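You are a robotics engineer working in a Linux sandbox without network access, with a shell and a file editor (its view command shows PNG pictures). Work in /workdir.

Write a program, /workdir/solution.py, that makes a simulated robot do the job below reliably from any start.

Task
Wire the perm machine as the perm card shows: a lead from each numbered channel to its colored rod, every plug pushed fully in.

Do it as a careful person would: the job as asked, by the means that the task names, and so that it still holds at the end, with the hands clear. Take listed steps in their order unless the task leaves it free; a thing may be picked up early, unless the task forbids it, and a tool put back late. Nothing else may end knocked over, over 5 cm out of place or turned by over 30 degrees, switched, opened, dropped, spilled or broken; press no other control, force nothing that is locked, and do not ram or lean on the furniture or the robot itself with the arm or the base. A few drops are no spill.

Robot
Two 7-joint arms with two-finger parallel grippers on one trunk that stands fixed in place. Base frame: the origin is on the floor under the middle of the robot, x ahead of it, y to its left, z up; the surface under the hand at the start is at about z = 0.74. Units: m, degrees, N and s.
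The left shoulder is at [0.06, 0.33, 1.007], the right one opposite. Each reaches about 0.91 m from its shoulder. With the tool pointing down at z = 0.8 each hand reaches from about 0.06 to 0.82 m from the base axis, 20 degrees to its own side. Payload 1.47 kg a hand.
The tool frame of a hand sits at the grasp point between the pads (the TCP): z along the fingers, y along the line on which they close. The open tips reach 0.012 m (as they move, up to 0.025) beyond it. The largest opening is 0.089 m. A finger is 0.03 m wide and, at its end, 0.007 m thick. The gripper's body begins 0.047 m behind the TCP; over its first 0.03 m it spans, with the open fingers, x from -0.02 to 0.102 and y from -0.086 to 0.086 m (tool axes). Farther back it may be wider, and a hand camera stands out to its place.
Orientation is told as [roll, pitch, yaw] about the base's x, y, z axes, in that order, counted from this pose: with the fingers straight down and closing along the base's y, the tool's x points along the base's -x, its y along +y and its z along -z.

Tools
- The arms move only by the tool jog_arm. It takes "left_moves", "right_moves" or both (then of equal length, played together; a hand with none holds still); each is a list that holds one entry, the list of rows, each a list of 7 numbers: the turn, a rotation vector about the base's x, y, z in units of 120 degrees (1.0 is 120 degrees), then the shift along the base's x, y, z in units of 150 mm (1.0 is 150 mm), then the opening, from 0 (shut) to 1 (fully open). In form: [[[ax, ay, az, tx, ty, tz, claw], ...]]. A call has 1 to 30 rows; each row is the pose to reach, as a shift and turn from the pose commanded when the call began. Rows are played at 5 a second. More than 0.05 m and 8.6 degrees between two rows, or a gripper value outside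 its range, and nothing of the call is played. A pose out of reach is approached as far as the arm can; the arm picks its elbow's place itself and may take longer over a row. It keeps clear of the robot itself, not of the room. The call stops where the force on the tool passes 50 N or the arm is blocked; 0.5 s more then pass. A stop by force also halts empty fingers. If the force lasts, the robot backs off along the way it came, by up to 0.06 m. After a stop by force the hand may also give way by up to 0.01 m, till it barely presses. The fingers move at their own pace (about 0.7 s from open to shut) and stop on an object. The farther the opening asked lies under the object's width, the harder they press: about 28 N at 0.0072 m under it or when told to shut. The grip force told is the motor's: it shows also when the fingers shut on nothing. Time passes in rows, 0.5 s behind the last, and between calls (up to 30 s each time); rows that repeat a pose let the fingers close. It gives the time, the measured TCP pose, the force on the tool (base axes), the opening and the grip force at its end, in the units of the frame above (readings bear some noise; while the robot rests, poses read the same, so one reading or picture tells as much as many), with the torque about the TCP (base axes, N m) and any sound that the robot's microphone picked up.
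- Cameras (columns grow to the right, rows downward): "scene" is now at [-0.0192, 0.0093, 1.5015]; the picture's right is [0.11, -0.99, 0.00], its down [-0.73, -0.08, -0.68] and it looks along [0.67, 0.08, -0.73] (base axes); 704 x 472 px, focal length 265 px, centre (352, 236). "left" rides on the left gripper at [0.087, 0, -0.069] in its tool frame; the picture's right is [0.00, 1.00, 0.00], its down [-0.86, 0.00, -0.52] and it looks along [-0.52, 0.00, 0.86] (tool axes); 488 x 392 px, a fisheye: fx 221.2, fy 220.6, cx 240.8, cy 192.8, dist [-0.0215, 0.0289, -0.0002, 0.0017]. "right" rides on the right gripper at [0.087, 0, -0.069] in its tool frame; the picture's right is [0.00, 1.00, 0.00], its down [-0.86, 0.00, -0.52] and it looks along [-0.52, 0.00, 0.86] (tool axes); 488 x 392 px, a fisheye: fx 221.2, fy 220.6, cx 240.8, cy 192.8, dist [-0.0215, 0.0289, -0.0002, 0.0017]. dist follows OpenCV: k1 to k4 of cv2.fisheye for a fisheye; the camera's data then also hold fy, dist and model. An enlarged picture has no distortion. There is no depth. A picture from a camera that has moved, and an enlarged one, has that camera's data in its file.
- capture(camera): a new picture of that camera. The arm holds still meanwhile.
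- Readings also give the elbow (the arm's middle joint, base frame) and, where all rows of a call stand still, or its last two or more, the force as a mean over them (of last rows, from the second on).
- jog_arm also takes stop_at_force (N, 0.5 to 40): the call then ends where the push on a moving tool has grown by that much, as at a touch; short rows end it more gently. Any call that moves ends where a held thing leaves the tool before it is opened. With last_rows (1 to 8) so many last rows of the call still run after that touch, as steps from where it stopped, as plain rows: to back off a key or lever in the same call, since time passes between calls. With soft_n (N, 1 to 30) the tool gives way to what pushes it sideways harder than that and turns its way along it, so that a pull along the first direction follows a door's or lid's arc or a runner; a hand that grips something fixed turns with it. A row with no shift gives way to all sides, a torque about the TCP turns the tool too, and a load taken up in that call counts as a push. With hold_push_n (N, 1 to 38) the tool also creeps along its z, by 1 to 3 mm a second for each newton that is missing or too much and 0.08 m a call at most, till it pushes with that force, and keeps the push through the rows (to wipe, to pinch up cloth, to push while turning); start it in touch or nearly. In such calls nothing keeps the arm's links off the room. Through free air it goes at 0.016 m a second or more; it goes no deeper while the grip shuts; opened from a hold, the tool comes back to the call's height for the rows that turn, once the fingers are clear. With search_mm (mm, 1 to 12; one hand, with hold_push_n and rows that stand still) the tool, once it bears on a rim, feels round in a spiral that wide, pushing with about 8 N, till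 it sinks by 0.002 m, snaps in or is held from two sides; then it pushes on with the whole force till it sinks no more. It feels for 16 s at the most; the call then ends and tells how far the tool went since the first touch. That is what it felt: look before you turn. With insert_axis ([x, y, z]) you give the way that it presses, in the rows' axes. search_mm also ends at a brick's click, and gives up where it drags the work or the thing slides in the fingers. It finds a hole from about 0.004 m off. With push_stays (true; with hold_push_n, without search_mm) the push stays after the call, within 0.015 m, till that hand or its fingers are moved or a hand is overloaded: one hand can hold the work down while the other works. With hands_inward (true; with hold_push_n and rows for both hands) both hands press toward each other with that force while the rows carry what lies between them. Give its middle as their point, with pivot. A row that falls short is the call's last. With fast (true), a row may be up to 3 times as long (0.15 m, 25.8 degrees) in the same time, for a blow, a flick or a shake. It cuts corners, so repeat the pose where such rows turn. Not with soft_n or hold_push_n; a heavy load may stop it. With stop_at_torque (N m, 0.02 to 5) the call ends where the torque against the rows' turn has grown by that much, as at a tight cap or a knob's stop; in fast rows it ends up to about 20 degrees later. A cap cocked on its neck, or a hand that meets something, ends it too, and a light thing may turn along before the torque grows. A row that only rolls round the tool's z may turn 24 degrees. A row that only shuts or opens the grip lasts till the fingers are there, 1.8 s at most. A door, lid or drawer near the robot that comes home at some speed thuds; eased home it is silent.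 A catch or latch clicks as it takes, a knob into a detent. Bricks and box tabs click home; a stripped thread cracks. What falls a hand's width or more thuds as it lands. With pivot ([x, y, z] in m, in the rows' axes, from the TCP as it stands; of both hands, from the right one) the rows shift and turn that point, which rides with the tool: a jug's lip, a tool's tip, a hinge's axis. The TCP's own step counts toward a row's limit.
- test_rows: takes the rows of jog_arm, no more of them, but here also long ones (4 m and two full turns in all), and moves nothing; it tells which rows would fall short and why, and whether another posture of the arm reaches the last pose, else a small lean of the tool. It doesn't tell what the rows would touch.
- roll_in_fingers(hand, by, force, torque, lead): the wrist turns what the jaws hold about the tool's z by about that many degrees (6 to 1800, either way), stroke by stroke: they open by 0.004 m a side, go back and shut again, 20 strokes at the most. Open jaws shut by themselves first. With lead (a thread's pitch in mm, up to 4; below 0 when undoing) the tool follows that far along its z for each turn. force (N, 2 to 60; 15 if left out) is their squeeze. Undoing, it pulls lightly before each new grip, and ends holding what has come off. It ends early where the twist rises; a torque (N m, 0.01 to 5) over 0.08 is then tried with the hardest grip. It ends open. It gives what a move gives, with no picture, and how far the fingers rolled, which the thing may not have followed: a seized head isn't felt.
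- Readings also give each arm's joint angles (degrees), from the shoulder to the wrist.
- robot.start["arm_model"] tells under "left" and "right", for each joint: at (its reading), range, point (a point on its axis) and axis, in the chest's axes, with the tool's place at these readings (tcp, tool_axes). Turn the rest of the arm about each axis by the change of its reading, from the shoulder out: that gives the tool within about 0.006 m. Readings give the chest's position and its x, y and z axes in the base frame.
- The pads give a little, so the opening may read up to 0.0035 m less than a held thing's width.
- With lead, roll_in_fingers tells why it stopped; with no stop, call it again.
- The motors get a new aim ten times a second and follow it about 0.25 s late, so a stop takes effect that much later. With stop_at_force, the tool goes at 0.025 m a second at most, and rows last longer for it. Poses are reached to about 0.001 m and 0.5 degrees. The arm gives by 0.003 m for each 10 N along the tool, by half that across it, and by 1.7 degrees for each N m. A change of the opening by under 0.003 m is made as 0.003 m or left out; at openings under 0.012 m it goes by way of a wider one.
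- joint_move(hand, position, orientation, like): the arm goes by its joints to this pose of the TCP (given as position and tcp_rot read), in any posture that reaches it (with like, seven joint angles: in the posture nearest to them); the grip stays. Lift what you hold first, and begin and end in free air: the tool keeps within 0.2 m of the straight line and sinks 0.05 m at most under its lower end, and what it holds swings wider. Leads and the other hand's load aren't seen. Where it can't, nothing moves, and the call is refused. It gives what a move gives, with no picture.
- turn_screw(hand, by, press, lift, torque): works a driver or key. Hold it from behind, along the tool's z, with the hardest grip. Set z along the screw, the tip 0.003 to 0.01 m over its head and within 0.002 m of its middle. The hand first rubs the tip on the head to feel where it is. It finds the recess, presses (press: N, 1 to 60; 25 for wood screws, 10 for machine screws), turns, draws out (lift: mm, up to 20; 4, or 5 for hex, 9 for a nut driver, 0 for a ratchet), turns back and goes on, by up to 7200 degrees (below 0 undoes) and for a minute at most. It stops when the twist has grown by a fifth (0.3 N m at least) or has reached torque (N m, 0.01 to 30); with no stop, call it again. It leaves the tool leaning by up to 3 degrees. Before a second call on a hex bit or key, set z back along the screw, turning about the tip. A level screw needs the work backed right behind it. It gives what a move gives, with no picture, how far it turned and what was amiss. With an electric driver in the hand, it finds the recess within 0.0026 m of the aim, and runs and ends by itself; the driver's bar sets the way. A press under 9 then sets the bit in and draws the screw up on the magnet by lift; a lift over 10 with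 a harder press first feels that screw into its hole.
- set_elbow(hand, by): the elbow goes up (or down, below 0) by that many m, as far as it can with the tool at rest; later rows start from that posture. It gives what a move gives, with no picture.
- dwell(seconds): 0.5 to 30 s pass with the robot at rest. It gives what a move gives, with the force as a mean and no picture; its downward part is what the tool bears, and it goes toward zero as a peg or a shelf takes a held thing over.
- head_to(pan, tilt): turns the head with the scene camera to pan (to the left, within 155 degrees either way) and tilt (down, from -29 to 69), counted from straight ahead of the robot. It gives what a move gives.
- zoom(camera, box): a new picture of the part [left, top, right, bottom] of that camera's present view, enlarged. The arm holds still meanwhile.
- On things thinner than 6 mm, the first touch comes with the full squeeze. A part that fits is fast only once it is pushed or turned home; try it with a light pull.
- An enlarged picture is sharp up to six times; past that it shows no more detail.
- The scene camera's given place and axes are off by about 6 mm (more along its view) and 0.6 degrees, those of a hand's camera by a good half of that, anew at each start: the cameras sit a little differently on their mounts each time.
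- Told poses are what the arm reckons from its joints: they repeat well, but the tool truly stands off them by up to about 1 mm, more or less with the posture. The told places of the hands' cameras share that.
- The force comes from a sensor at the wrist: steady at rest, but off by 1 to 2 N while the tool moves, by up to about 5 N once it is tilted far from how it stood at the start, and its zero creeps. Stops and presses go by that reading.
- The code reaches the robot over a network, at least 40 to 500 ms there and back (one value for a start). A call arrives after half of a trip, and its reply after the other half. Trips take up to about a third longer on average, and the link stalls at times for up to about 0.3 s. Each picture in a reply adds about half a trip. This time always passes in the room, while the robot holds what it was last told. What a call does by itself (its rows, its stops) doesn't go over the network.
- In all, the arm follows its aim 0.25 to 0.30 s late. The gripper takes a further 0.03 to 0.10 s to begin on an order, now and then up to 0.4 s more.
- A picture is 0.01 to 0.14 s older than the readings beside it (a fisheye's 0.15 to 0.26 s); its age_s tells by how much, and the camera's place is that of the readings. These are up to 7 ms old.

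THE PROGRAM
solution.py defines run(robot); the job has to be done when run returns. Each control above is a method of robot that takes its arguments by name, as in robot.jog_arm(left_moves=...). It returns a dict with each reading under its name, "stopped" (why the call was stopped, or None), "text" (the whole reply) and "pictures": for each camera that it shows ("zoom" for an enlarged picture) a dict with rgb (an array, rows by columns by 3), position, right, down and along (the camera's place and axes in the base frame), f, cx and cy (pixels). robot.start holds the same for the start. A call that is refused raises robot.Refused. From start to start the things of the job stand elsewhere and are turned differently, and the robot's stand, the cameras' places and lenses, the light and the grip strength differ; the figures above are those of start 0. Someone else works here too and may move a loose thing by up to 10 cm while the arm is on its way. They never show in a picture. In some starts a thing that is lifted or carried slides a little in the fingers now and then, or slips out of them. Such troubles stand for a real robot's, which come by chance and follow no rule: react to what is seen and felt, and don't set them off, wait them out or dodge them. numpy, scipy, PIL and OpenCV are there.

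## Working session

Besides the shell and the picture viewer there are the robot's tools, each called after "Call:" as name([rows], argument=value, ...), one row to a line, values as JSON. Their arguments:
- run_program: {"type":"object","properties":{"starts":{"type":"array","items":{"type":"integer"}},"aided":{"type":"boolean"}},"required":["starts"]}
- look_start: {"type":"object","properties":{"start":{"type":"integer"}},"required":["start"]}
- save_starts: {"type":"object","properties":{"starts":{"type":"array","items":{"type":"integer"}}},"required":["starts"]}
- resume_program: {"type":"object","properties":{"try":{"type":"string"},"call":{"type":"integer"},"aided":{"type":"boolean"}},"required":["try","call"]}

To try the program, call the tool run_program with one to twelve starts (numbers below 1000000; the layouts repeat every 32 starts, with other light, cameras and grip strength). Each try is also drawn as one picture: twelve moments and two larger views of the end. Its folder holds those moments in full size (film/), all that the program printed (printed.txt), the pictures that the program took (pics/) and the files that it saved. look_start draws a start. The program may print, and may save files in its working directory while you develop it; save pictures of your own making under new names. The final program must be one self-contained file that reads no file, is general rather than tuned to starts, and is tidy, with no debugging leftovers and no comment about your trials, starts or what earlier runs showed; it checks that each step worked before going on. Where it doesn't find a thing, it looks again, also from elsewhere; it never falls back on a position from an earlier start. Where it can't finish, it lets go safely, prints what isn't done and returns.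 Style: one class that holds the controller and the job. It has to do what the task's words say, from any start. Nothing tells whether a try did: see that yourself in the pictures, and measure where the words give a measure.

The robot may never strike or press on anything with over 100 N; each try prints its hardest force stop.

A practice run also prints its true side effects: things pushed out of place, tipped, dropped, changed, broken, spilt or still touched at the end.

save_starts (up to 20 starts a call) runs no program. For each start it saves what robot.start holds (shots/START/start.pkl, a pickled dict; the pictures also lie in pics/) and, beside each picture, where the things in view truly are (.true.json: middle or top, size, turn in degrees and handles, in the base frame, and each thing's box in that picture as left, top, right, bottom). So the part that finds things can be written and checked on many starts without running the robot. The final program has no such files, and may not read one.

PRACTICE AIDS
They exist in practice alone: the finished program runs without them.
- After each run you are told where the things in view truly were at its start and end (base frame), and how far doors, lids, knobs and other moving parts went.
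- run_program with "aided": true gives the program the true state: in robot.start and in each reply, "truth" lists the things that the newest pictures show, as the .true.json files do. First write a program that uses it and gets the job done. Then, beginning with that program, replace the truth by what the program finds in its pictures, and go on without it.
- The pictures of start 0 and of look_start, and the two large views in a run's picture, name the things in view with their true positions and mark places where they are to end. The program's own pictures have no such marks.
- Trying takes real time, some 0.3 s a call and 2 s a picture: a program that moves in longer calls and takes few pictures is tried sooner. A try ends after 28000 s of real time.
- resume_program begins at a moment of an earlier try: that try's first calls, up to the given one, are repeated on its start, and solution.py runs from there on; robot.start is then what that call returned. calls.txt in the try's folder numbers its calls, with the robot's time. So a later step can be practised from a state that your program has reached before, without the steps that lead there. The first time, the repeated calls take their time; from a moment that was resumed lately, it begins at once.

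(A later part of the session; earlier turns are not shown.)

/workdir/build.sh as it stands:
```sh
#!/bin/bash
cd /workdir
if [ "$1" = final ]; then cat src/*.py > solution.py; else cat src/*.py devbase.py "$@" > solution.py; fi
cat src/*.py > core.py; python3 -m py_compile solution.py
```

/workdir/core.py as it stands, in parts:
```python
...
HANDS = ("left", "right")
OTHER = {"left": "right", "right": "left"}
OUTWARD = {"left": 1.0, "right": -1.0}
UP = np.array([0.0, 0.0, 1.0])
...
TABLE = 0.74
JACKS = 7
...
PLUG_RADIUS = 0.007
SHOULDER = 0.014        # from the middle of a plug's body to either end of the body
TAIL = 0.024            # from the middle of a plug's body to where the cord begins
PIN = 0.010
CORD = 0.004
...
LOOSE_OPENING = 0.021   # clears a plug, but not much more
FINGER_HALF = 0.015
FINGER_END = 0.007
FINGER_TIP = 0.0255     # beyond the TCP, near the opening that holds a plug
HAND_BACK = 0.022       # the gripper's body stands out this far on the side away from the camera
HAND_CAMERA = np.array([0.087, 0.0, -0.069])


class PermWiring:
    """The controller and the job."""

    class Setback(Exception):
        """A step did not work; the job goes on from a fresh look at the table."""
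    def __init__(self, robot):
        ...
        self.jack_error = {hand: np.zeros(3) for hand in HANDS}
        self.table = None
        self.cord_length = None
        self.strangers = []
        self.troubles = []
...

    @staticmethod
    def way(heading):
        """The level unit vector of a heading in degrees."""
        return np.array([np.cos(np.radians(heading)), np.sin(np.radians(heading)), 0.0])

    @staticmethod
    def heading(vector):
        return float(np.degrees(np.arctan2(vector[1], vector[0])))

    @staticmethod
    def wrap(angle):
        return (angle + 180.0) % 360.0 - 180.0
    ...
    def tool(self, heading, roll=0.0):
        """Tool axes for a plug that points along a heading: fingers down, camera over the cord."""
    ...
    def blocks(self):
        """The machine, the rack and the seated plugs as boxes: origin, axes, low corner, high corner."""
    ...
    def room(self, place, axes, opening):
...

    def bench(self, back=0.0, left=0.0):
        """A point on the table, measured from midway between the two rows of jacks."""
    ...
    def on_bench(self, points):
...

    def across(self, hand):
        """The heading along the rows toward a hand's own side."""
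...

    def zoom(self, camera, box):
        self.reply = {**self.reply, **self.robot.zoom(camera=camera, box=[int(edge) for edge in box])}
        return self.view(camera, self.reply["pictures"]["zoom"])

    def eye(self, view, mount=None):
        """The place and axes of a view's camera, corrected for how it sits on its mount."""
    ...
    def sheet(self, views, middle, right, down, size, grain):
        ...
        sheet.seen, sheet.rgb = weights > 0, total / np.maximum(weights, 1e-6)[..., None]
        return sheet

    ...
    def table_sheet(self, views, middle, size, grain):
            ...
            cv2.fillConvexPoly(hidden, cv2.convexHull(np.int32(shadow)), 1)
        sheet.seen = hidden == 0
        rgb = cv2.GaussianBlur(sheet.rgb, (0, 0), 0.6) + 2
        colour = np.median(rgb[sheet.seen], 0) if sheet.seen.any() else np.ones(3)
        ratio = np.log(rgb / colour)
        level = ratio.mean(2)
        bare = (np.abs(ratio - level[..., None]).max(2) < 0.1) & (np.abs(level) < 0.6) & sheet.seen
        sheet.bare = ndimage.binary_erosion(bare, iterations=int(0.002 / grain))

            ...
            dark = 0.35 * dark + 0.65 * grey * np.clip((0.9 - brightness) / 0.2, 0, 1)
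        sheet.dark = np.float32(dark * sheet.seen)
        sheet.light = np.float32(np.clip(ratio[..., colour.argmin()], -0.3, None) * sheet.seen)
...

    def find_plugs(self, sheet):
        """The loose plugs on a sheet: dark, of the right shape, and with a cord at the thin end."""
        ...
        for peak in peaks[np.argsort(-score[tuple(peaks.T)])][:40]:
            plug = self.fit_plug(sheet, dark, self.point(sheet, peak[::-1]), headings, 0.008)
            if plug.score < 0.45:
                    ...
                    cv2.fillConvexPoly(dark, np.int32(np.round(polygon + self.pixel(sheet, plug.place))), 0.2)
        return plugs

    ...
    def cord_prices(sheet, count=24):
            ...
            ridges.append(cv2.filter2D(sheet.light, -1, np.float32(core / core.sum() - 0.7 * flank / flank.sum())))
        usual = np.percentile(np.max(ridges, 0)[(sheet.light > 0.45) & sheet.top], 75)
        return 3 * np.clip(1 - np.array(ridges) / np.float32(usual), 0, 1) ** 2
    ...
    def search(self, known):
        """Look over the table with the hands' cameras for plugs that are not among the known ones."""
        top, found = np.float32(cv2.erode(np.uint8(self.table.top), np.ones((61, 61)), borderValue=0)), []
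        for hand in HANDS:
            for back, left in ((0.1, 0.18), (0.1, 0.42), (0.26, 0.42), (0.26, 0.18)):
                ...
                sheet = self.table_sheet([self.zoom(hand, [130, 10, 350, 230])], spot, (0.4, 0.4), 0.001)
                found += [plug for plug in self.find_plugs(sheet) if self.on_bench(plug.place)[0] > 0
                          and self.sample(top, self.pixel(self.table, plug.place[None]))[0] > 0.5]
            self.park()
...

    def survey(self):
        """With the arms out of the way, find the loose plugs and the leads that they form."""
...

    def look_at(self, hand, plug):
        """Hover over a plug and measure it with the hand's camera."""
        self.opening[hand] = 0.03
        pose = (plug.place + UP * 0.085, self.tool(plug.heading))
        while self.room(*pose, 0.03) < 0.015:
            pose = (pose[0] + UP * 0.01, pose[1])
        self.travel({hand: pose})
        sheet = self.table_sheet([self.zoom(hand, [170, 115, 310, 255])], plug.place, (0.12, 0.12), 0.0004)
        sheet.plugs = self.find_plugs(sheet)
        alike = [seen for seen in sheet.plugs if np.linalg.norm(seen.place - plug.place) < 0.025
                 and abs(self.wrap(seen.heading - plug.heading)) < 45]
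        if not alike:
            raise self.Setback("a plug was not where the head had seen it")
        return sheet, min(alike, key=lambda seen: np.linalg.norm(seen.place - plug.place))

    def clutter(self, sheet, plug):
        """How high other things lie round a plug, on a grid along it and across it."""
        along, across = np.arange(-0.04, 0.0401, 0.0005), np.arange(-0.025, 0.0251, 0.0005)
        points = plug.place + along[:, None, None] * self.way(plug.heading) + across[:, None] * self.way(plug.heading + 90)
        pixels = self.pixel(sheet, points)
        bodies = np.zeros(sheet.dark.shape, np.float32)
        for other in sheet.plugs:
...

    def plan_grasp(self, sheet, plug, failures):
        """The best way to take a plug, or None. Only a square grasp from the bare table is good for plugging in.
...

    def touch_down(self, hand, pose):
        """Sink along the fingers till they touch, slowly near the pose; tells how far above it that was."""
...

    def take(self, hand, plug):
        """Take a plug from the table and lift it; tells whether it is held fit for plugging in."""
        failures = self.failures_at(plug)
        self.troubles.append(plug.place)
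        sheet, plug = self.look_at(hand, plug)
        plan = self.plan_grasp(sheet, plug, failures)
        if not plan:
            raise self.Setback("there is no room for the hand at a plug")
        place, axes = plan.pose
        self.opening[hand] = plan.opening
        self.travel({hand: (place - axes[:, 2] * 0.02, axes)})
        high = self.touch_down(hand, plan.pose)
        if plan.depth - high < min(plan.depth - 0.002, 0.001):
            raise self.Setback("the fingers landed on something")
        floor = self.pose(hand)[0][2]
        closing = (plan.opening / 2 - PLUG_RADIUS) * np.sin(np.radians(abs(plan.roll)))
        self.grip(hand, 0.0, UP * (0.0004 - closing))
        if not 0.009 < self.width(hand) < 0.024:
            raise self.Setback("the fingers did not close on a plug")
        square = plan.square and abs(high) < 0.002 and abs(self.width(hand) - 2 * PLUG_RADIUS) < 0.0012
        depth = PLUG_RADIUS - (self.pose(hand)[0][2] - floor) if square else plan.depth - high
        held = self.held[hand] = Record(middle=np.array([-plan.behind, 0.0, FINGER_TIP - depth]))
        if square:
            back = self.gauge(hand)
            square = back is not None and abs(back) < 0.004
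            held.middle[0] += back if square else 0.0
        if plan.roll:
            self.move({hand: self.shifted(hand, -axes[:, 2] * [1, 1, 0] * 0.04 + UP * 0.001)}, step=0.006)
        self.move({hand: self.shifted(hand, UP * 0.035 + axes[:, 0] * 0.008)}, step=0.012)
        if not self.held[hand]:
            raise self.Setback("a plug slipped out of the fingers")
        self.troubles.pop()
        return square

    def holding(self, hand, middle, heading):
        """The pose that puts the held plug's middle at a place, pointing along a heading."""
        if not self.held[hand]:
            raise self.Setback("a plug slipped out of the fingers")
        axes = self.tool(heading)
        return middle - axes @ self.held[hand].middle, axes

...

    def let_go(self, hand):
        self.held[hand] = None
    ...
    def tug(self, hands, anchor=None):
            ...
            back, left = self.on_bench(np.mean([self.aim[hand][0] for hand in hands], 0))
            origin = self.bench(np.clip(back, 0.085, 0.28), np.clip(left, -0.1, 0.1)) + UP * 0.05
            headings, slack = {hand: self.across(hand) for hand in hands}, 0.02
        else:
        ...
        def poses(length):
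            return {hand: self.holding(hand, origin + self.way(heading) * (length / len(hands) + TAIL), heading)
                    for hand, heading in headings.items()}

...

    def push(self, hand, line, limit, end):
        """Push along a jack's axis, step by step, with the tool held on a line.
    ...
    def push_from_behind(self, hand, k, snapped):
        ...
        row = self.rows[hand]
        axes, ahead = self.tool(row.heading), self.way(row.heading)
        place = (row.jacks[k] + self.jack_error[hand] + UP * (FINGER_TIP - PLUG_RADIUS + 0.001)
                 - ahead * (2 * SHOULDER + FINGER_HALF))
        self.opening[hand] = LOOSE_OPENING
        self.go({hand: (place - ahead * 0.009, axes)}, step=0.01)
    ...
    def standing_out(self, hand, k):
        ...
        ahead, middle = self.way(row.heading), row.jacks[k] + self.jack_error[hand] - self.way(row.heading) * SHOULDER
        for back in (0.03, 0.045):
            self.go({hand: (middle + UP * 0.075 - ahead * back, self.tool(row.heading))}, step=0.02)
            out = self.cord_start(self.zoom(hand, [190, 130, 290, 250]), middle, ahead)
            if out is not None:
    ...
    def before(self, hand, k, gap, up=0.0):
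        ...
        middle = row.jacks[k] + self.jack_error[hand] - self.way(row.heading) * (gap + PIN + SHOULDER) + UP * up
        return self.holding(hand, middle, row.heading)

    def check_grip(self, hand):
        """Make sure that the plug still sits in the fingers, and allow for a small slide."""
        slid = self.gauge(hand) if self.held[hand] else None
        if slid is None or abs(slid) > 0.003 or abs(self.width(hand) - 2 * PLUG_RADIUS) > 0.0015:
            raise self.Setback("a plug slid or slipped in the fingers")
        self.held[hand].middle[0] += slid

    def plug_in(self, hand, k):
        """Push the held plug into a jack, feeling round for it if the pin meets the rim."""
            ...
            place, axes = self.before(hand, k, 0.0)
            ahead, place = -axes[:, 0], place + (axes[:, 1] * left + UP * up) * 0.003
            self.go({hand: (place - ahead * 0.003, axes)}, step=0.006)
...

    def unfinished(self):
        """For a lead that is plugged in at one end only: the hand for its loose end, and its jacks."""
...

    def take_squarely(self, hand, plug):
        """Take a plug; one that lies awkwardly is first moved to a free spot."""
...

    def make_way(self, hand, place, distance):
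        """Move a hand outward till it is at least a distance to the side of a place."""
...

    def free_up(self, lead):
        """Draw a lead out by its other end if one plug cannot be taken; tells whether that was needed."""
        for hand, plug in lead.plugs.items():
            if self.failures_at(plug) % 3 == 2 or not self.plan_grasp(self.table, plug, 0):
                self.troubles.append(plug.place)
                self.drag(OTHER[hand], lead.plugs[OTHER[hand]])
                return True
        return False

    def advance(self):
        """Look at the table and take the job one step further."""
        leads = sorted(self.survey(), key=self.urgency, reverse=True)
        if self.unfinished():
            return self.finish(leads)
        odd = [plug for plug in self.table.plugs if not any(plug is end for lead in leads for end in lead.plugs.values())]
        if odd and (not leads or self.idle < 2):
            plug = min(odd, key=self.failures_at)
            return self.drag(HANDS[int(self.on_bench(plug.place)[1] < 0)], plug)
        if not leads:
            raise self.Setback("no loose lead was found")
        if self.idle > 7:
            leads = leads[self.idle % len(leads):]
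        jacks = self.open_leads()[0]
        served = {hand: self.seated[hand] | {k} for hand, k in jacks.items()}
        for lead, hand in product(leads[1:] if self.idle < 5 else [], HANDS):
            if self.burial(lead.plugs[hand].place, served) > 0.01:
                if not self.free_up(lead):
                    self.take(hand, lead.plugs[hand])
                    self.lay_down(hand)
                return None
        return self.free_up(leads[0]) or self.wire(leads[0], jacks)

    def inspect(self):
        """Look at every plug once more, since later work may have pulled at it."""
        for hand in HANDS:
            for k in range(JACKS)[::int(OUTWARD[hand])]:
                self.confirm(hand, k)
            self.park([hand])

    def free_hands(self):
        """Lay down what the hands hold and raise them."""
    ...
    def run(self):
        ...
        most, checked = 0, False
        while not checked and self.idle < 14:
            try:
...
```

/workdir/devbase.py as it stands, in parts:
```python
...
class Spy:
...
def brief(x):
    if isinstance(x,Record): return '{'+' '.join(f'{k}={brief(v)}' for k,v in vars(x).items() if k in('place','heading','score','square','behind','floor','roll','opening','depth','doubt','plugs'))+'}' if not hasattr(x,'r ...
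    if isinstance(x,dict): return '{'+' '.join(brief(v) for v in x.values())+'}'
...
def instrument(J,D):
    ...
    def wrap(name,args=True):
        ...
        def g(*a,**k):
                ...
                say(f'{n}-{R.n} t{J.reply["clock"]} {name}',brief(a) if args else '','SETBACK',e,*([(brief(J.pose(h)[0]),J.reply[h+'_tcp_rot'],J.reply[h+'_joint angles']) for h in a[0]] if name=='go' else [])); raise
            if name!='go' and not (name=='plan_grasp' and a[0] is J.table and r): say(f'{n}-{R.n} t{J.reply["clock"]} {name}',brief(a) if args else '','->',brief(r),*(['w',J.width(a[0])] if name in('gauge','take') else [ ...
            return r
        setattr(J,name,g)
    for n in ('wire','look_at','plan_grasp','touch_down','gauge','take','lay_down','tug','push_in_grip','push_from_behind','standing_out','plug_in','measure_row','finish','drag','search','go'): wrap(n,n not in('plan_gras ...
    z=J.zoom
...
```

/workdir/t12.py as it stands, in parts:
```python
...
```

View /workdir/pics/a.png

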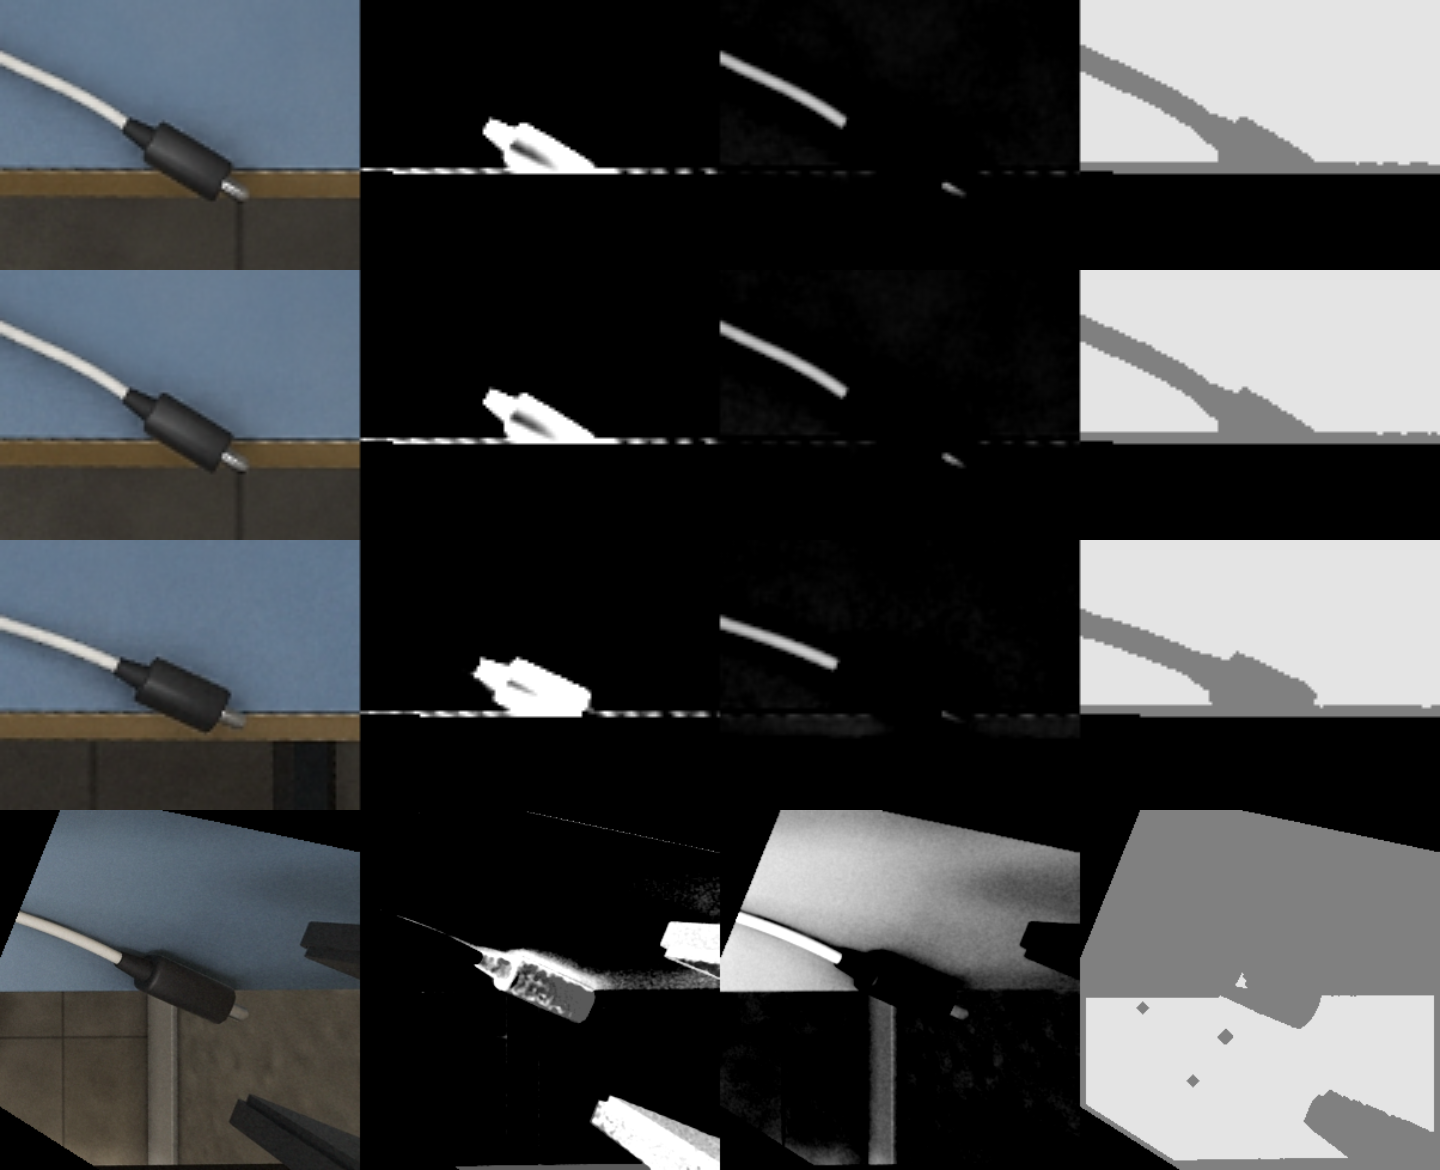

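```bash
cd /workdir
python3 t12.py runs/024_start1 249 297; cp pics/b.png pics/c.png; python3 t12.py runs/024_start3 357 394 431 318; python3 - <<'E'
import cv2,numpy as np
from mont import mont
a=cv2.imread('/workdir/pics/c.png'); b=cv2.imread('/workdir/pics/b.png')
h=a.shape[0]
ims=[a[:,:480],a[:,480:960],b[:h,:480],b[:h,480:960],b[:h,960:1440],b[h:2*h,:480]]
mont(ims,'/workdir/pics/b.png',3,0.9)
E
```

```text
(no output)
```

View /workdir/pics/b.png

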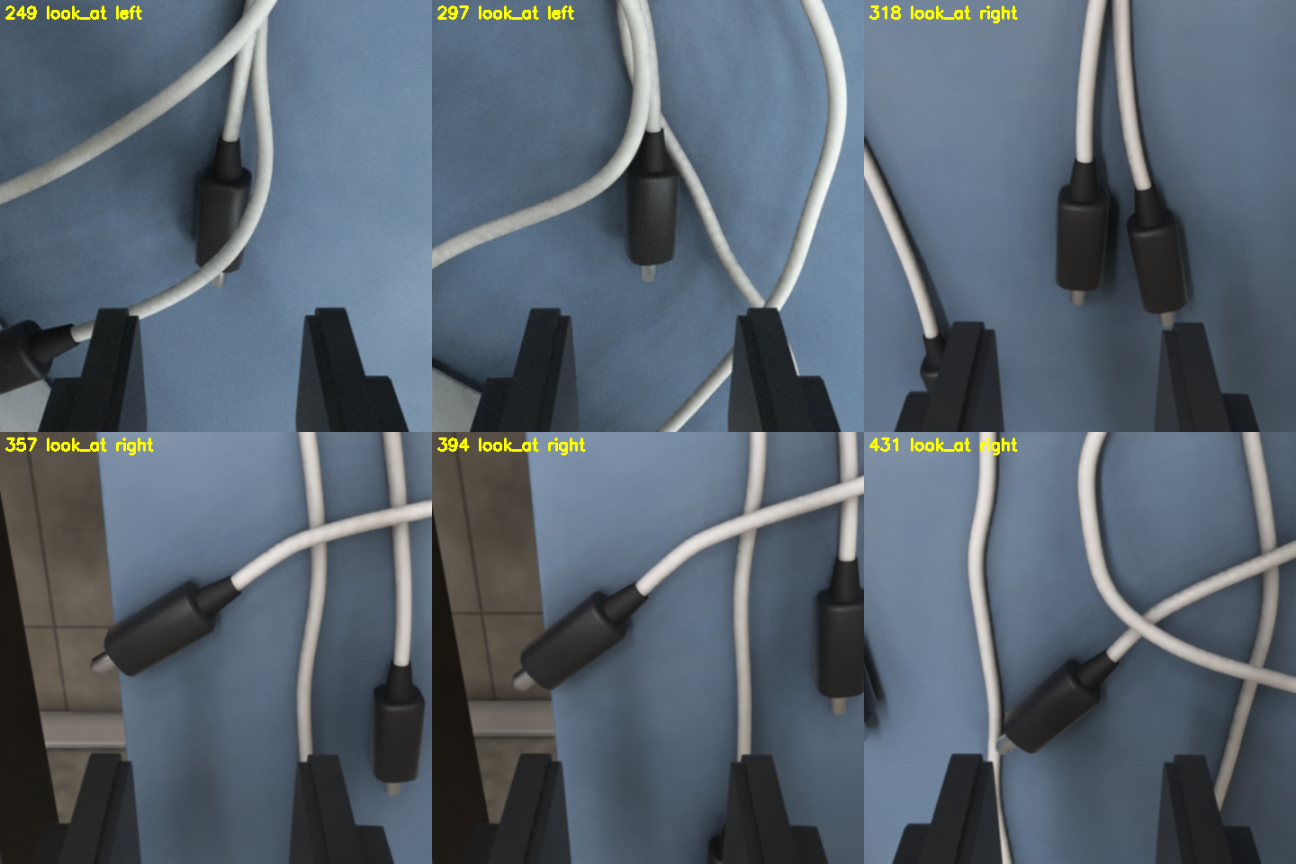

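```bash
cd /workdir && cp -r src src_ctx3 && cat ed.py && cat > e1.py <<'E'
from ed import *
# ---- head
sub('00_head','HAND_CAMERA = np.array([0.087, 0.0, -0.069])\n','''HAND_CAMERA = np.array([0.087, 0.0, -0.069])
LEFT_SHOULDER = np.array([0.06, 0.33, 1.007])
WRIST_BEHIND = 0.247    # from the TCP to the wrist joint, along the tool
WRIST_ASIDE = 0.076     # and across it
STRETCH = (0.155, 0.635)    # from shoulder to wrist, with the elbow neither folded up nor straight
''')
sub('00_head','''        self.table = None
''','''        self.table = None
        self.table_edge = None
''')
sub('00_head','''    def bench(self, back=0.0, left=0.0):''','''    @staticmethod
    def stretch(hand, place, axes):
        """How far the wrist is from the shoulder in a pose."""
        offset = LEFT_SHOULDER * [1, OUTWARD[hand], 1] - place + axes[:, 2] * WRIST_BEHIND
        return np.hypot(offset @ axes[:, 2], np.linalg.norm(offset @ axes[:, :2]) - WRIST_ASIDE)

    def is_open(self, hand, pose, opening, gap):
        """Whether a pose is within easy reach and keeps a gap from the blocks."""
        return STRETCH[0] < self.stretch(hand, *pose) < STRETCH[1] and self.room(*pose, opening) > gap

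    def bench(self, back=0.0, left=0.0):''')
sub('00_head','''    def across(self, hand):''','''    def inset(self, point):
        """How far a point lies within the table's edge."""
        return cv2.pointPolygonTest(np.float32(self.table_edge[:, :2]), (float(point[0]), float(point[1])), True)

    def across(self, hand):''')
# ---- pictures
sub('20_pictures','''    def zoom(self, camera, box):
''','''    def zoom(self, camera, box):
        """An enlarged picture. A hand first comes to rest, as pictures are older than their readings."""
        if camera in HANDS:
            self.reply = self.robot.dwell(seconds=0.5)
''')
# ---- table
span('40_table','        sheet.seen = hidden == 0\n','        ratio = np.log(rgb / colour)','''        sheet.seen, sheet.top = hidden == 0, np.ones_like(hidden)
        if self.table_edge is not None:
            sheet.top = cv2.fillConvexPoly(0 * sheet.top, np.int32(np.round(self.pixel(sheet, self.table_edge))), 1)
        sheet.top = sheet.top > 0
        rgb = cv2.GaussianBlur(sheet.rgb, (0, 0), 0.6) + 2
        colour = np.median(rgb[sheet.seen & sheet.top], 0) if (sheet.seen & sheet.top).any() else np.ones(3)
''')
E
sed -n 1,30p ed.py
```

```text
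def sub(p,a,b):
    p='/workdir/src/'+p; s=open(p).read(); assert s.count(a)==1,(p,a,s.count(a)); open(p,'w').write(s.replace(a,b))
def span(p,a,b,new):
    p='/workdir/src/'+p; s=open(p).read(); i=s.index(a); j=s.index(b,i) if b else len(s); open(p,'w').write(s[:i]+new+s[j:])
def sub(p,a,b):
    p='/workdir/src/'+p; s=open(p).read(); assert s.count(a)==1,(p,a,s.count(a)); open(p,'w').write(s.replace(a,b))
def span(p,a,b,new):
    p='/workdir/src/'+p; s=open(p).read(); i=s.index(a); j=s.index(b,i) if b else len(s); open(p,'w').write(s[:i]+new+s[j:])
```

```bash
cd /workdir && sed -i "s#p='/workdir/src/'+p;#p='/workdir/src/'+p.removesuffix('.py')+'.py';#" ed.py && cat >> e1.py <<'E'
span('40_table','        bare = (np.abs(ratio','        sheet.bare =','''        bare = (np.abs(ratio - level[..., None]).max(2) < 0.1) & (np.abs(level) < 0.6) & sheet.seen & sheet.top
''')
span('40_table','        sheet.dark = np.float32(dark * sheet.seen)','        return sheet','''        sheet.light = np.float32(np.clip(ratio[..., colour.argmin()], -0.3, None) * sheet.seen * sheet.top)
        # A plug may go on under a cord, and past the table's edge.
        bridged = cv2.morphologyEx(np.float32(dark), cv2.MORPH_CLOSE, np.ones((int(0.008 / grain),) * 2))
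        beyond = np.clip((0.75 - rgb.max(2) / colour.max()) / 0.5, 0, 0.5)
        sheet.dark = np.float32(np.where(sheet.top, np.where(sheet.light > 0.3, 0.7 * bridged, dark), beyond) * sheet.seen)
''')
span('40_table','            plug = self.fit_plug(sheet, dark, self.point(sheet, peak[::-1]), headings, 0.008)','        return plugs','''            rough = self.fit_plug(sheet, dark, self.point(sheet, peak[::-1]), headings, 0.008)
            for heading in (rough.heading, rough.heading + 180) if rough.score > 0.45 else ():
                plug = self.fit_plug(sheet, dark, rough.place, heading + np.arange(-20, 21, 10), 0.008)
                plug = self.fit_plug(sheet, dark, plug.place, plug.heading + np.arange(-10, 11, 2), 0.003)
                if plug.score > 0.55 and self.has_cord(sheet, plug):
                    plugs.append(plug)
                    for polygon in self.outline(sheet, plug.place, plug.heading):
                        cv2.fillConvexPoly(dark, np.int32(np.round(polygon + self.pixel(sheet, plug.place))), 0.2)
                    break
''')
sub('40_table','''    def find_plugs(self, sheet):''','''    def has_cord(self, sheet, plug):
        behind = (plug.place - np.linspace(0.027, 0.036, 4)[:, None, None] * self.way(plug.heading)
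                  + np.linspace(-0.004, 0.004, 9)[:, None] * self.way(plug.heading + 90))
        return self.sample(sheet.light, self.pixel(sheet, behind)).max(1).mean() > 0.3

    def find_plugs(self, sheet):''')
sub('40_table','[(sheet.light > 0.45) & sheet.top]','[sheet.light > 0.45]')
sub('40_table','''        top, found = np.float32(cv2.erode(np.uint8(self.table.top), np.ones((61, 61)), borderValue=0)), []
''','''        found = []
''')
sub('40_table','''self.find_plugs(sheet) if self.on_bench(plug.place)[0] > 0
                          and self.sample(top, self.pixel(self.table, plug.place[None]))[0] > 0.5]''','''self.find_plugs(sheet) if self.on_bench(plug.place)[0] > 0]''')
span('40_table','    def survey(self):',None,'''    def find_edge(self, sheet):
        """The outline of the table's top."""
        wide = cv2.findNonZero(cv2.erode(np.uint8(sheet.bare), np.ones((25, 25))))
        if wide is None:
            raise self.Setback("the table was not seen")
        top = cv2.fillConvexPoly(np.zeros(sheet.bare.shape, np.uint8), cv2.convexHull(wide), 1)
        return self.point(sheet, cv2.convexHull(cv2.findNonZero(cv2.dilate(top, np.ones((27, 27)))))[:, 0])

    def survey(self):
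        """With the arms out of the way, find the loose plugs and the leads that they form."""
        self.park()
        views = self.scene_views(np.array([self.bench(back, left) for back in (-0.05, 0.39) for left in (-0.55, 0.55)]))
        extent = (self.bench(0.17), (1.3, 0.56), 0.001)
        if self.table_edge is None:
            self.table_edge = self.find_edge(self.table_sheet(views, *extent))
        sheet = self.table = self.table_sheet(views, *extent)
        sheet.plugs = self.find_plugs(sheet)[:2 * JACKS + 2]
        loose = sum(JACKS - len(jacks) for jacks in self.seated.values())
        if len(sheet.plugs) < loose:
            sheet.plugs = self.search(sheet.plugs)[:loose]
        for plug in sheet.plugs:
            plug.side, plug.far_end = HANDS[int(self.on_bench(plug.place)[1] < 0)], None
        leads = self.pair_plugs(sheet, sheet.plugs)
        for lead, hand in product(leads, HANDS):
            lead.plugs[hand].side, lead.plugs[hand].far_end = hand, lead.plugs[OTHER[hand]].place
        return leads
''')
# ---- grasp
span('50_grasp','    def look_at(self, hand, plug):','    def clutter','''    def look_at(self, hand, plug):
        """Hover over a plug and measure it with the hand's camera."""
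        self.opening[hand] = 0.03
        hovers = ((plug.place - axes[:, 2] * height, axes) for height in np.arange(0.085, 0.17, 0.01)
                  for axes in (self.tool(plug.heading, roll) for roll in (0, 8, -8, 16, -16)))
        pose = next((pose for pose in hovers if self.is_open(hand, pose, 0.03, 0.015)), None)
        if not pose:
            raise self.Setback("a plug is out of the hand's reach")
        self.travel({hand: pose})
        sheet = self.table_sheet([self.zoom(hand, [170, 115, 310, 255])], plug.place, (0.12, 0.12), 0.0004)
        sheet.plugs = self.find_plugs(sheet)

        def change(seen):
            return np.linalg.norm(seen.place - plug.place) / 0.035 + abs(self.wrap(seen.heading - plug.heading)) / 180

        seen = min(sheet.plugs, key=change, default=None)
        if not seen or change(seen) > 1:
            raise self.Setback("a plug was not where the head had seen it")
        return sheet, seen

''')
span('50_grasp','    def plan_grasp(','    def touch_down','''    def side_grasps(self, sheet, plug, failures):
        """Ways to take a plug by its sides, the best first. After a failure another part of it is preferred.

        Near the machine the hand rolls away from it, and beside a cord the fingers stop on top of that.
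        """
        along, across, heights = self.clutter(sheet, plug)
        wish, plans = (0.0105, 0.0075, -0.012, 0.018)[failures % 4], []
        for behind, opening in product((0.018, 0.013, 0.0105, 0.0075, 0.0, -0.006, -0.012, -0.018), (LOOSE_OPENING, 0.018)):
            beside = (np.abs(across) > PLUG_RADIUS + 0.0007) & (np.abs(across) < opening / 2 + FINGER_END + 0.001)
            floor = heights[np.abs(along + behind) < FINGER_HALF + 0.001][:, beside].max()
            for yaw, roll in product((0, 12, -12), (0, 10, -10, 17, -17)):
                axes, gap = self.tool(plug.heading + yaw, roll), opening + abs(yaw) * 0.0005
                lowest = (gap / 2 + FINGER_END) * abs(axes[2, 1]) + min(floor, CORD)
                depth = (PLUG_RADIUS - lowest) / -axes[2, 2]
                firm = depth > 0.002 and 0.004 < behind < 0.014
                cost = (abs(behind - wish) * (1500 if failures else 200) + (opening < LOOSE_OPENING)
                        + abs(yaw) * 0.6 + abs(roll) * 0.4 + floor * 2000 + 12 * (not firm))
                place = plug.place - self.way(plug.heading) * behind - axes[:, 2] * (FINGER_TIP - depth)
                if depth > -0.001:
                    plans.append(Record(cost=cost, firm=firm, pose=(place, axes), opening=gap, width=2 * PLUG_RADIUS,
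                                        turn=0, on_table=not floor, leeway=max(depth - 0.001, 0.002),
                                        rise=0.0004 - (gap / 2 - PLUG_RADIUS) * abs(axes[2, 1])))
        return sorted(plans, key=lambda plan: plan.cost)

    def end_grasps(self, plug):
        """Ways to pinch a plug by the ends of its body, above pin and cord, with the hand's flat side to the machine."""
        heading = self.rows["left"].heading
        turn = self.wrap(plug.heading - heading)
        return [Record(cost=50, firm=False, opening=0.038, width=2 * SHOULDER, turn=90 * np.sign(turn), on_table=False,
                       pose=(plug.place - self.way(heading) * back + UP * (FINGER_TIP + 0.002), self.tool(heading)),
                       leeway=0.003, rise=0.002) for back in (0.0, 0.005, 0.009) if abs(abs(turn) - 90) < 25]

    def plan_grasp(self, hand, sheet, plug, failures=0):
        """The best way to take a plug, or None. Only a firm grasp is good for plugging in."""
        return next((plan for plan in self.side_grasps(sheet, plug, failures) + self.end_grasps(plug)
                     if self.is_open(hand, plan.pose, plan.opening, 0.003)), None)

''')
span('50_grasp','    def take(self, hand, plug):','    def let_go','''    def take(self, hand, plug):
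        """Take a plug from the table and lift it; tells whether it is held fit for plugging in."""
        failures = self.failures_at(plug)
        self.troubles.append(plug.place)
        sheet, seen = self.look_at(hand, plug)
        plan = self.plan_grasp(hand, sheet, seen, failures)
        if not plan:
            raise self.Setback("there is no room for the hand at a plug")
        place, axes = plan.pose
        self.opening[hand] = plan.opening
        self.travel({hand: (place - axes[:, 2] * 0.02, axes)})
        high = self.touch_down(hand, plan.pose)
        if high > plan.leeway:
            raise self.Setback("the fingers landed on something")
        self.grip(hand, 0.0, UP * plan.rise)
        if not -0.005 < self.width(hand) - plan.width < 0.009:
            raise self.Setback("the fingers did not close on a plug")
        middle = seen.place + UP * (high if plan.on_table and high < 0.002 else 0.0)
        held = self.held[hand] = Record(middle=(middle - self.pose(hand)[0]) @ axes * [1, 0, 1], turn=plan.turn,
                                        side=plug.side, far_end=plug.far_end)
        away = axes[:, 0] * (0.008 + 0.02 * bool(plan.turn)) - axes[:, 2] * [0.05, 0.05, 0]
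        self.move({hand: self.shifted(hand, UP * 0.035 + away)}, step=0.012)
        if not self.held[hand]:
            raise self.Setback("a plug slipped out of the fingers")
        self.troubles.pop()
        return plan.firm and high < held.middle[2] - 0.01 and self.sits_well(hand)

    def sits_well(self, hand):
        """Whether the plug sits in the fingers about as expected; allows for a small slide."""
        slid = self.gauge(hand) if self.held[hand] else None
        if slid is None or abs(slid) > 0.004 or abs(self.width(hand) - 2 * PLUG_RADIUS) > 0.0013:
            return False
        self.held[hand].middle[0] += slid
        return -0.016 < self.held[hand].middle[0] < -0.002

    def holding(self, hand, middle, axes):
        """The pose with these tool axes that puts the held plug's middle at a place."""
        if not self.held[hand]:
            raise self.Setback("a plug slipped out of the fingers")
        return middle - axes @ self.held[hand].middle, axes

    def free_spot(self, hand, wish):
        """Where, near a wish, the held plug can lie on bare table with its cord drawn out: place and heading."""
        held, taken = self.held[hand], np.float32(~self.table.bare)
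        spots = np.array([self.bench(back, left * OUTWARD[held.side]) + UP * PLUG_RADIUS
                          for back in np.arange(0.05, 0.32, 0.005) for left in np.arange(0.05, 0.5, 0.01)])
        clutter = 1.5 * cv2.blur(taken, (51, 17)) + 0.7 * cv2.blur(taken, (61, 41))
        cost = (np.linalg.norm((spots - wish)[:, :2], axis=1) + self.sample(clutter, self.pixel(self.table, spots))
                + 3 * np.maximum(self.burial(spots, self.served()) + 0.015, 0) + 0.5 * np.maximum(self.burial(spots), 0)
                + 10 * np.maximum(0.075 - np.array([self.inset(spot) for spot in spots]), 0))
        headings = np.full(len(spots), self.across(held.side))
        fixed_end = self.pose(OTHER[hand])[0] if self.held[OTHER[hand]] else self.anchor(held.side)
        far_end = held.far_end if fixed_end is None else fixed_end
        if far_end is not None:
            excess = np.linalg.norm(spots - far_end, axis=1) - self.cord_length
            cost += (0.7 if fixed_end is None else 20) * np.maximum(excess, 0) + 0.7 * np.maximum(-0.04 - excess, 0)
            headings += np.clip(self.wrap([self.heading(spot - far_end) for spot in spots] - headings), -30, 30)
        for k in np.argsort(cost):
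            place, axes = self.holding(hand, spots[k], self.tool(headings[k] - held.turn))
            if all(self.is_open(hand, (place - self.way(headings[k]) * run, axes), 0.03, 0.012) for run in (0, RUN_UP)):
                return spots[k], headings[k]
        raise self.Setback("there is no free place for a plug")

    def lay_down(self, hand, wish=None):
        """Put the held plug on a free spot, pin first so that the cord trails straight; gives the spot."""
        spot, heading = self.free_spot(hand, self.aim[hand][0] if wish is None else wish)
        place, axes = self.holding(hand, spot, self.tool(heading - self.held[hand].turn))
        place[2] = max(place[2], TABLE + FINGER_TIP)
        self.travel({hand: (place + UP * 0.03 - self.way(heading) * RUN_UP, axes)}, step=0.02)
        self.travel({hand: (place + UP * 0.02, axes)}, step=0.015)
        self.touch_down(hand, (place, axes))
        self.let_go(hand)
        return spot

''')
sub('50_grasp','''        return plan.firm and high < held.middle[2] - 0.01 and self.sits_well(hand)''','''        return plan.firm and held.middle[2] < FINGER_TIP - 0.0015 and self.sits_well(hand)''')
sub('00_head','FINGER_HALF = 0.015\n','RUN_UP = 0.07           # a plug is drawn this far before it is laid down\nFINGER_HALF = 0.015\n')
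# ---- wire
sub('60_wire','''            origin = self.bench(np.clip(back, 0.085, 0.28), np.clip(left, -0.1, 0.1)) + UP * 0.05
''','''            origin = self.bench(np.clip(back, 0.085, 0.26), np.clip(left, -0.1, 0.1)) + UP * 0.05
            origin[0] = max(origin[0], 0.34)
''')
sub('60_wire','''(length / len(hands) + TAIL), heading)
''','''(length / len(hands) + TAIL), self.tool(heading))
''')
sub('60_wire','''    def push(self, hand, line, limit, end):''','''    def jack_tool(self, hand, k):
        """Tool axes for work at a jack: upright, or rolled toward the shoulder where the arm is too short for that."""
        row = self.rows[hand]
        for roll in range(0, 31, 3):
            axes = self.tool(row.heading, -roll * OUTWARD[hand])
            if self.stretch(hand, row.jacks[k] + axes @ [PIN, 0, PLUG_RADIUS - FINGER_TIP], axes) < STRETCH[1]:
                break
        return axes

    def push(self, hand, line, limit, end):''')
sub('60_wire','''        axes, ahead = self.tool(row.heading), self.way(row.heading)
        place = (row.jacks[k] + self.jack_error[hand] + UP * (FINGER_TIP - PLUG_RADIUS + 0.001)
                 - ahead * (2 * SHOULDER + FINGER_HALF))
''','''        axes, ahead = self.jack_tool(hand, k), self.way(row.heading)
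        place = row.jacks[k] + self.jack_error[hand] + axes @ [2 * SHOULDER + FINGER_HALF, 0, PLUG_RADIUS - FINGER_TIP - 0.001]
''')
sub('60_wire','''        for back in (0.03, 0.045):
            self.go({hand: (middle + UP * 0.075 - ahead * back, self.tool(row.heading))}, step=0.02)
''','''        axes = self.jack_tool(hand, k)
        for back in (0.03, 0.045):
            self.go({hand: (middle + axes @ [back, 0, -0.075], axes)}, step=0.02)
''')
sub('60_wire','return self.holding(hand, middle, row.heading)','return self.holding(hand, middle, self.jack_tool(hand, k))')
span('60_wire','    def check_grip','    def plug_in','''    def check_grip(self, hand):
        if not self.sits_well(hand):
            raise self.Setback("a plug slid or slipped in the fingers")

''')
sub('60_wire','place + (axes[:, 1] * left + UP * up) * 0.003','place + axes @ [0, left, -up] * 0.003')
# ---- job
sub('70_job','''    def unfinished(self):''','''    def served(self):
        """The jacks, by hand, that have their plugs or are the next to get them."""
        return {hand: self.seated[hand] | {jacks[hand] for jacks in self.open_leads()[:1]} for hand in HANDS}

    def unfinished(self):''')
span('70_job','    def take_squarely','    def make_way','''    def take_firmly(self, hand, plug):
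        if not self.take(hand, plug):
            raise self.Setback("a plug lay awkwardly and has to be laid down afresh")

    def hand_for(self, plug):
        """A hand that can take a plug, that of its own side if it can, or None."""
        return next((hand for hand in (plug.side, OTHER[plug.side]) if self.plan_grasp(hand, self.table, plug)), None)

    def relocate(self, plug):
        hand = self.hand_for(plug) or plug.side
        self.take(hand, plug)
        self.lay_down(hand)

    def drag(self, plug):
        """Lift one plug high, which draws out a hidden or hemmed-in far end."""
        hand = plug.side = self.hand_for(plug) or plug.side
        self.take(hand, plug)
        self.held[hand].far_end = None
        foot = self.bench(0.24, (0.33, 0.2)[self.idle % 2] * OUTWARD[hand])
        self.travel({hand: (foot + UP * 0.1, self.tool(self.across(hand)))}, step=0.02)
        self.move({hand: self.shifted(hand, UP * (0.25, 0.38, 0.38)[self.idle % 3])}, step=0.02, stop_at_force=5.0)
        if not self.held[hand]:
            raise self.Setback("a plug slipped out of the fingers")
        self.lay_down(hand, self.bench(0.2, 0.44 * OUTWARD[hand]))

    def finish(self, leads):
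        """Plug in the loose end of a lead whose other end is seated."""
        hand, jacks = self.unfinished()
        anchor = self.anchor(hand)

        def doubt(plug):
            paired = any(lead.doubt < 100 and lead.plugs[plug.side] is plug for lead in leads)
            tried = any(np.linalg.norm(np.subtract(pair, [anchor, plug.place]), axis=1).max() < 0.03
                        for pair in self.strangers)
            too_far = np.linalg.norm(plug.place - anchor) > self.cord_length + TAIL + 0.02
            return np.linalg.norm(plug.place - self.last_held[hand]) + 0.3 * paired + tried + 2 * too_far

        plug = min(self.table.plugs, key=doubt)
        plug.side = hand
        if self.hand_for(plug) != hand:
            self.relocate(plug)
            return
        self.take_firmly(hand, plug)
        if self.tug([hand], anchor):
            self.travel({hand: self.before(hand, jacks[hand], 0.06, 0.015)}, step=0.025)
            self.plug_in(hand, jacks[hand])
        else:
            self.strangers.append((anchor, self.lay_down(hand)))

    def wire(self, lead, jacks):
        """Take both ends of a lead, the more awkward one first, prove that they belong together, and plug them in."""
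        second, first = sorted(HANDS, key=lambda hand: self.plan_grasp(hand, self.table, lead.plugs[hand]).cost)
        self.take_firmly(first, lead.plugs[first])
        self.make_way(first, lead.plugs[second].place, 0.32)
        self.take_firmly(second, lead.plugs[second])
        if not self.tug(HANDS):
            self.strangers.append([self.lay_down(hand) for hand in HANDS])
            return
        goals = {hand: self.before(hand, jacks[hand], 0.06, 0.015) for hand in HANDS}
        crowding = max(0.24 - np.linalg.norm(goals["left"][0] - goals["right"][0]), 0)
        goals["right"] = (goals["right"][0] + self.way(self.across("right")) * crowding, goals["right"][1])
        self.travel(goals, step=0.025)
        self.check_grip("right")
        self.plug_in("left", jacks["left"])
        self.make_way("left", self.rows["right"].jacks[jacks["right"]], 0.22)
        self.plug_in("right", jacks["right"])

''')
span('70_job','    def free_up','    def inspect','''    def free_up(self, lead):
        """Shift a lead if a hand cannot take its end where that lies; tells whether that was needed."""
        for hand, plug in lead.plugs.items():
            if self.failures_at(plug) % 3 == 2 or not self.hand_for(plug):
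                self.troubles.append(plug.place)
                self.drag(lead.plugs[OTHER[hand]])
                return True
            if self.hand_for(plug) != hand:
                self.relocate(plug)
                return True
        return False

    def start_lead(self, leads):
        """Wire the first of the leads, once the others' plugs are clear of where its cord will hang."""
        for lead, hand in product(leads[1:] if self.idle < 7 else [], HANDS):
            if self.burial(lead.plugs[hand].place, self.served()) > 0.01:
                if not self.free_up(lead):
                    self.relocate(lead.plugs[hand])
                return
        lead = leads[self.idle % len(leads) if self.idle > 10 else 0]
        if not self.free_up(lead):
            self.wire(lead, self.open_leads()[0])

    def advance(self):
        """Look at the table and take the job one step further."""
        leads, plugs = sorted(self.survey(), key=self.urgency, reverse=True), self.table.plugs
        at_edge = [plug for plug in plugs if self.inset(plug.place) < 0.025 and self.failures_at(plug) < 2]
        odd = [plug for plug in plugs if plug.far_end is None]
        if not plugs:
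            raise self.Setback("no loose plug was found")
        if at_edge:
            self.relocate(at_edge[0])
        elif self.unfinished():
            self.finish(leads)
        elif odd and (not leads or self.idle < 3):
            self.drag(min(odd, key=self.failures_at))
        else:
            self.start_lead(leads)

''')
sub('70_job','self.idle < 14','self.idle < 18')
E
python3 e1.py && ./build.sh && sed -i "s/'place','heading','score','square','behind','floor','roll','opening','depth','doubt','plugs'/'place','heading','score','firm','cost','turn','opening','doubt','plugs'/; s/name=='plan_grasp' and a\[0\] is J.table and r/name=='plan_grasp' and a[1] is J.table and r/; s/'finish','drag','search','go'/'finish','drag','relocate','search','go'/" devbase.py && ./build.sh && cat > t16.py <<'E'
# replay all surveys and hovers of runs with the present code: t16.py run...
import sys,re
from t11 import *
for d in sys.argv[1:]:
    J,D=load(d); J.cord_length=0.577; log=open(d+'/log.txt').read(); out=[]
    for m in re.finditer(r'^== (\d+) t\S+ survey (\d+)',log,re.M):
        n=int(m[1])
        if not any(v.n==n and v.camera=='scene' for v in D['views']): continue
        L=sv(J,D,n); loose=14-sum(map(len,J.seated.values()))
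        out.append(f'{n}:{len(J.table.plugs)}/{m[2]}/{loose}' if not len(J.table.plugs)==int(m[2])==loose else '.')
        if min([J.inset(p.place) for p in J.table.plugs],default=1)<0.025: out.append('E')
    print(d,' '.join(out)); out=[]
    for m in re.finditer(r'^\d+-(\d+) t\S+ look_at \[(\w+) \{place=\(([-0-9.,]+)\)(?: score=\S+)? heading=([-0-9.]+).*?\] (SETBACK|->.*place=\(([-0-9.,]+)\))',log,re.M):
        v=[v for v in D['views'] if v.n==int(m[1])]
        if not v: continue
        v=v[0]; J.reply=v.reply; J.seated=v.seated; J.zoom=lambda *a:v; J.is_open=lambda *a:True
        p=Record(place=np.array(eval(m[3])),heading=float(m[4]))
        try:
            S,s=J.look_at(m[2],p)
            if m[5]=='SETBACK': out.append(f'{m[1]}:FIXED{s.score:.2f}')
            else:
                e=np.linalg.norm(s.place-eval(m[6]))*1000; out.append('.' if e<0.7 else f'{m[1]}:{e:.1f}')
        except J.Setback: out.append(f'{m[1]}:FAIL'+('' if m[5]=='SETBACK' else 'NEW'))
    print('   hovers',' '.join(out))
E
for r in 0 1 3 12; do python3 t16.py runs/024_start$r & done; wait; nproc
```

```text
runs/024_start1 . . . . . . . . . . .
   hovers . . . . . . . 249:FIXED0.70 262:FIXED0.70 . . . . . . . . . .
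runs/024_start0 . . . . . . . . . E . E
   hovers . . . . . . . . . . . . 355:FIXED0.88 . . . . . . . . .
runs/024_start12 . E . E . E . E . E . E . E . E . E 405:8/7/8 E 427:4/4/8 E 493:2/2/6 E 520:2/2/6 E 547:2/2/6 E 569:2/2/6
   hovers . . . . . . . . . . . . . . . . . . . 502:FIXED0.76 . 529:FIXED0.77 . . .
runs/024_start3 . . . . . E . E . E . . . E . . . . . .
   hovers . . . . . . . . . . . . . . . . 357:FIXED0.86 . . 394:FIXED0.82 . . 431:FIXED0.85 . . . . . . . . . . .
2
```

```bash
cd /workdir
cat > ex_short.py <<'E'
def body(J):
    J.learn_equipment()
    for _ in range(3):
        try: J.advance()
        except J.Setback as e: print('Setback',e); J.free_hands()
    J.survey()
E
./build.sh ex_short.py
cat > short.sh <<'E'
#!/bin/bash
# short.sh run [width] : the notable lines of a log
grep -v -E 'heard: snap| wire |touch_down|look_at.*img|plug_in .*None|measure_row.*True|PRINT Setback|take .* -> True|tug .*True|push_in_grip.*home|force [0-9]+ \[.tug' $1/log.txt \
| grep -v -E "plan_grasp.*cost=[0-9](\.[0-9]+)? firm=True|gauge .* -> -?(0.00[012][0-9]*|[0-9.]+e-[0-9]+) w 0.013[2-7]|standing_out .* -> (-.*|0.000.*|0.001[0-6]?|[0-9.]+e-[0-9]+)$|push (left|right) .*S.* w 0.013[2-7]" \
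| sed -E 's/ w (0.[0-9]+) \[-?[0-9.]+(, -?[0-9.]+){6}\]/ w \1/; s/\[\([0-9.,-]+\) R\]//; s/,0.7470\)/)/g; s/ score=[0-9.]+//g; s/np.float64\(([-0-9.]+)\)/\1/g; s/^(== .*\]) \{.left.*/\1/; s/place=//g; s/heading=//g; s/^[0-9]+-([0-9]+) t[0-9.]+/\1/' | cut -c1-${2:-150}
E
```

```text
(no output)
```

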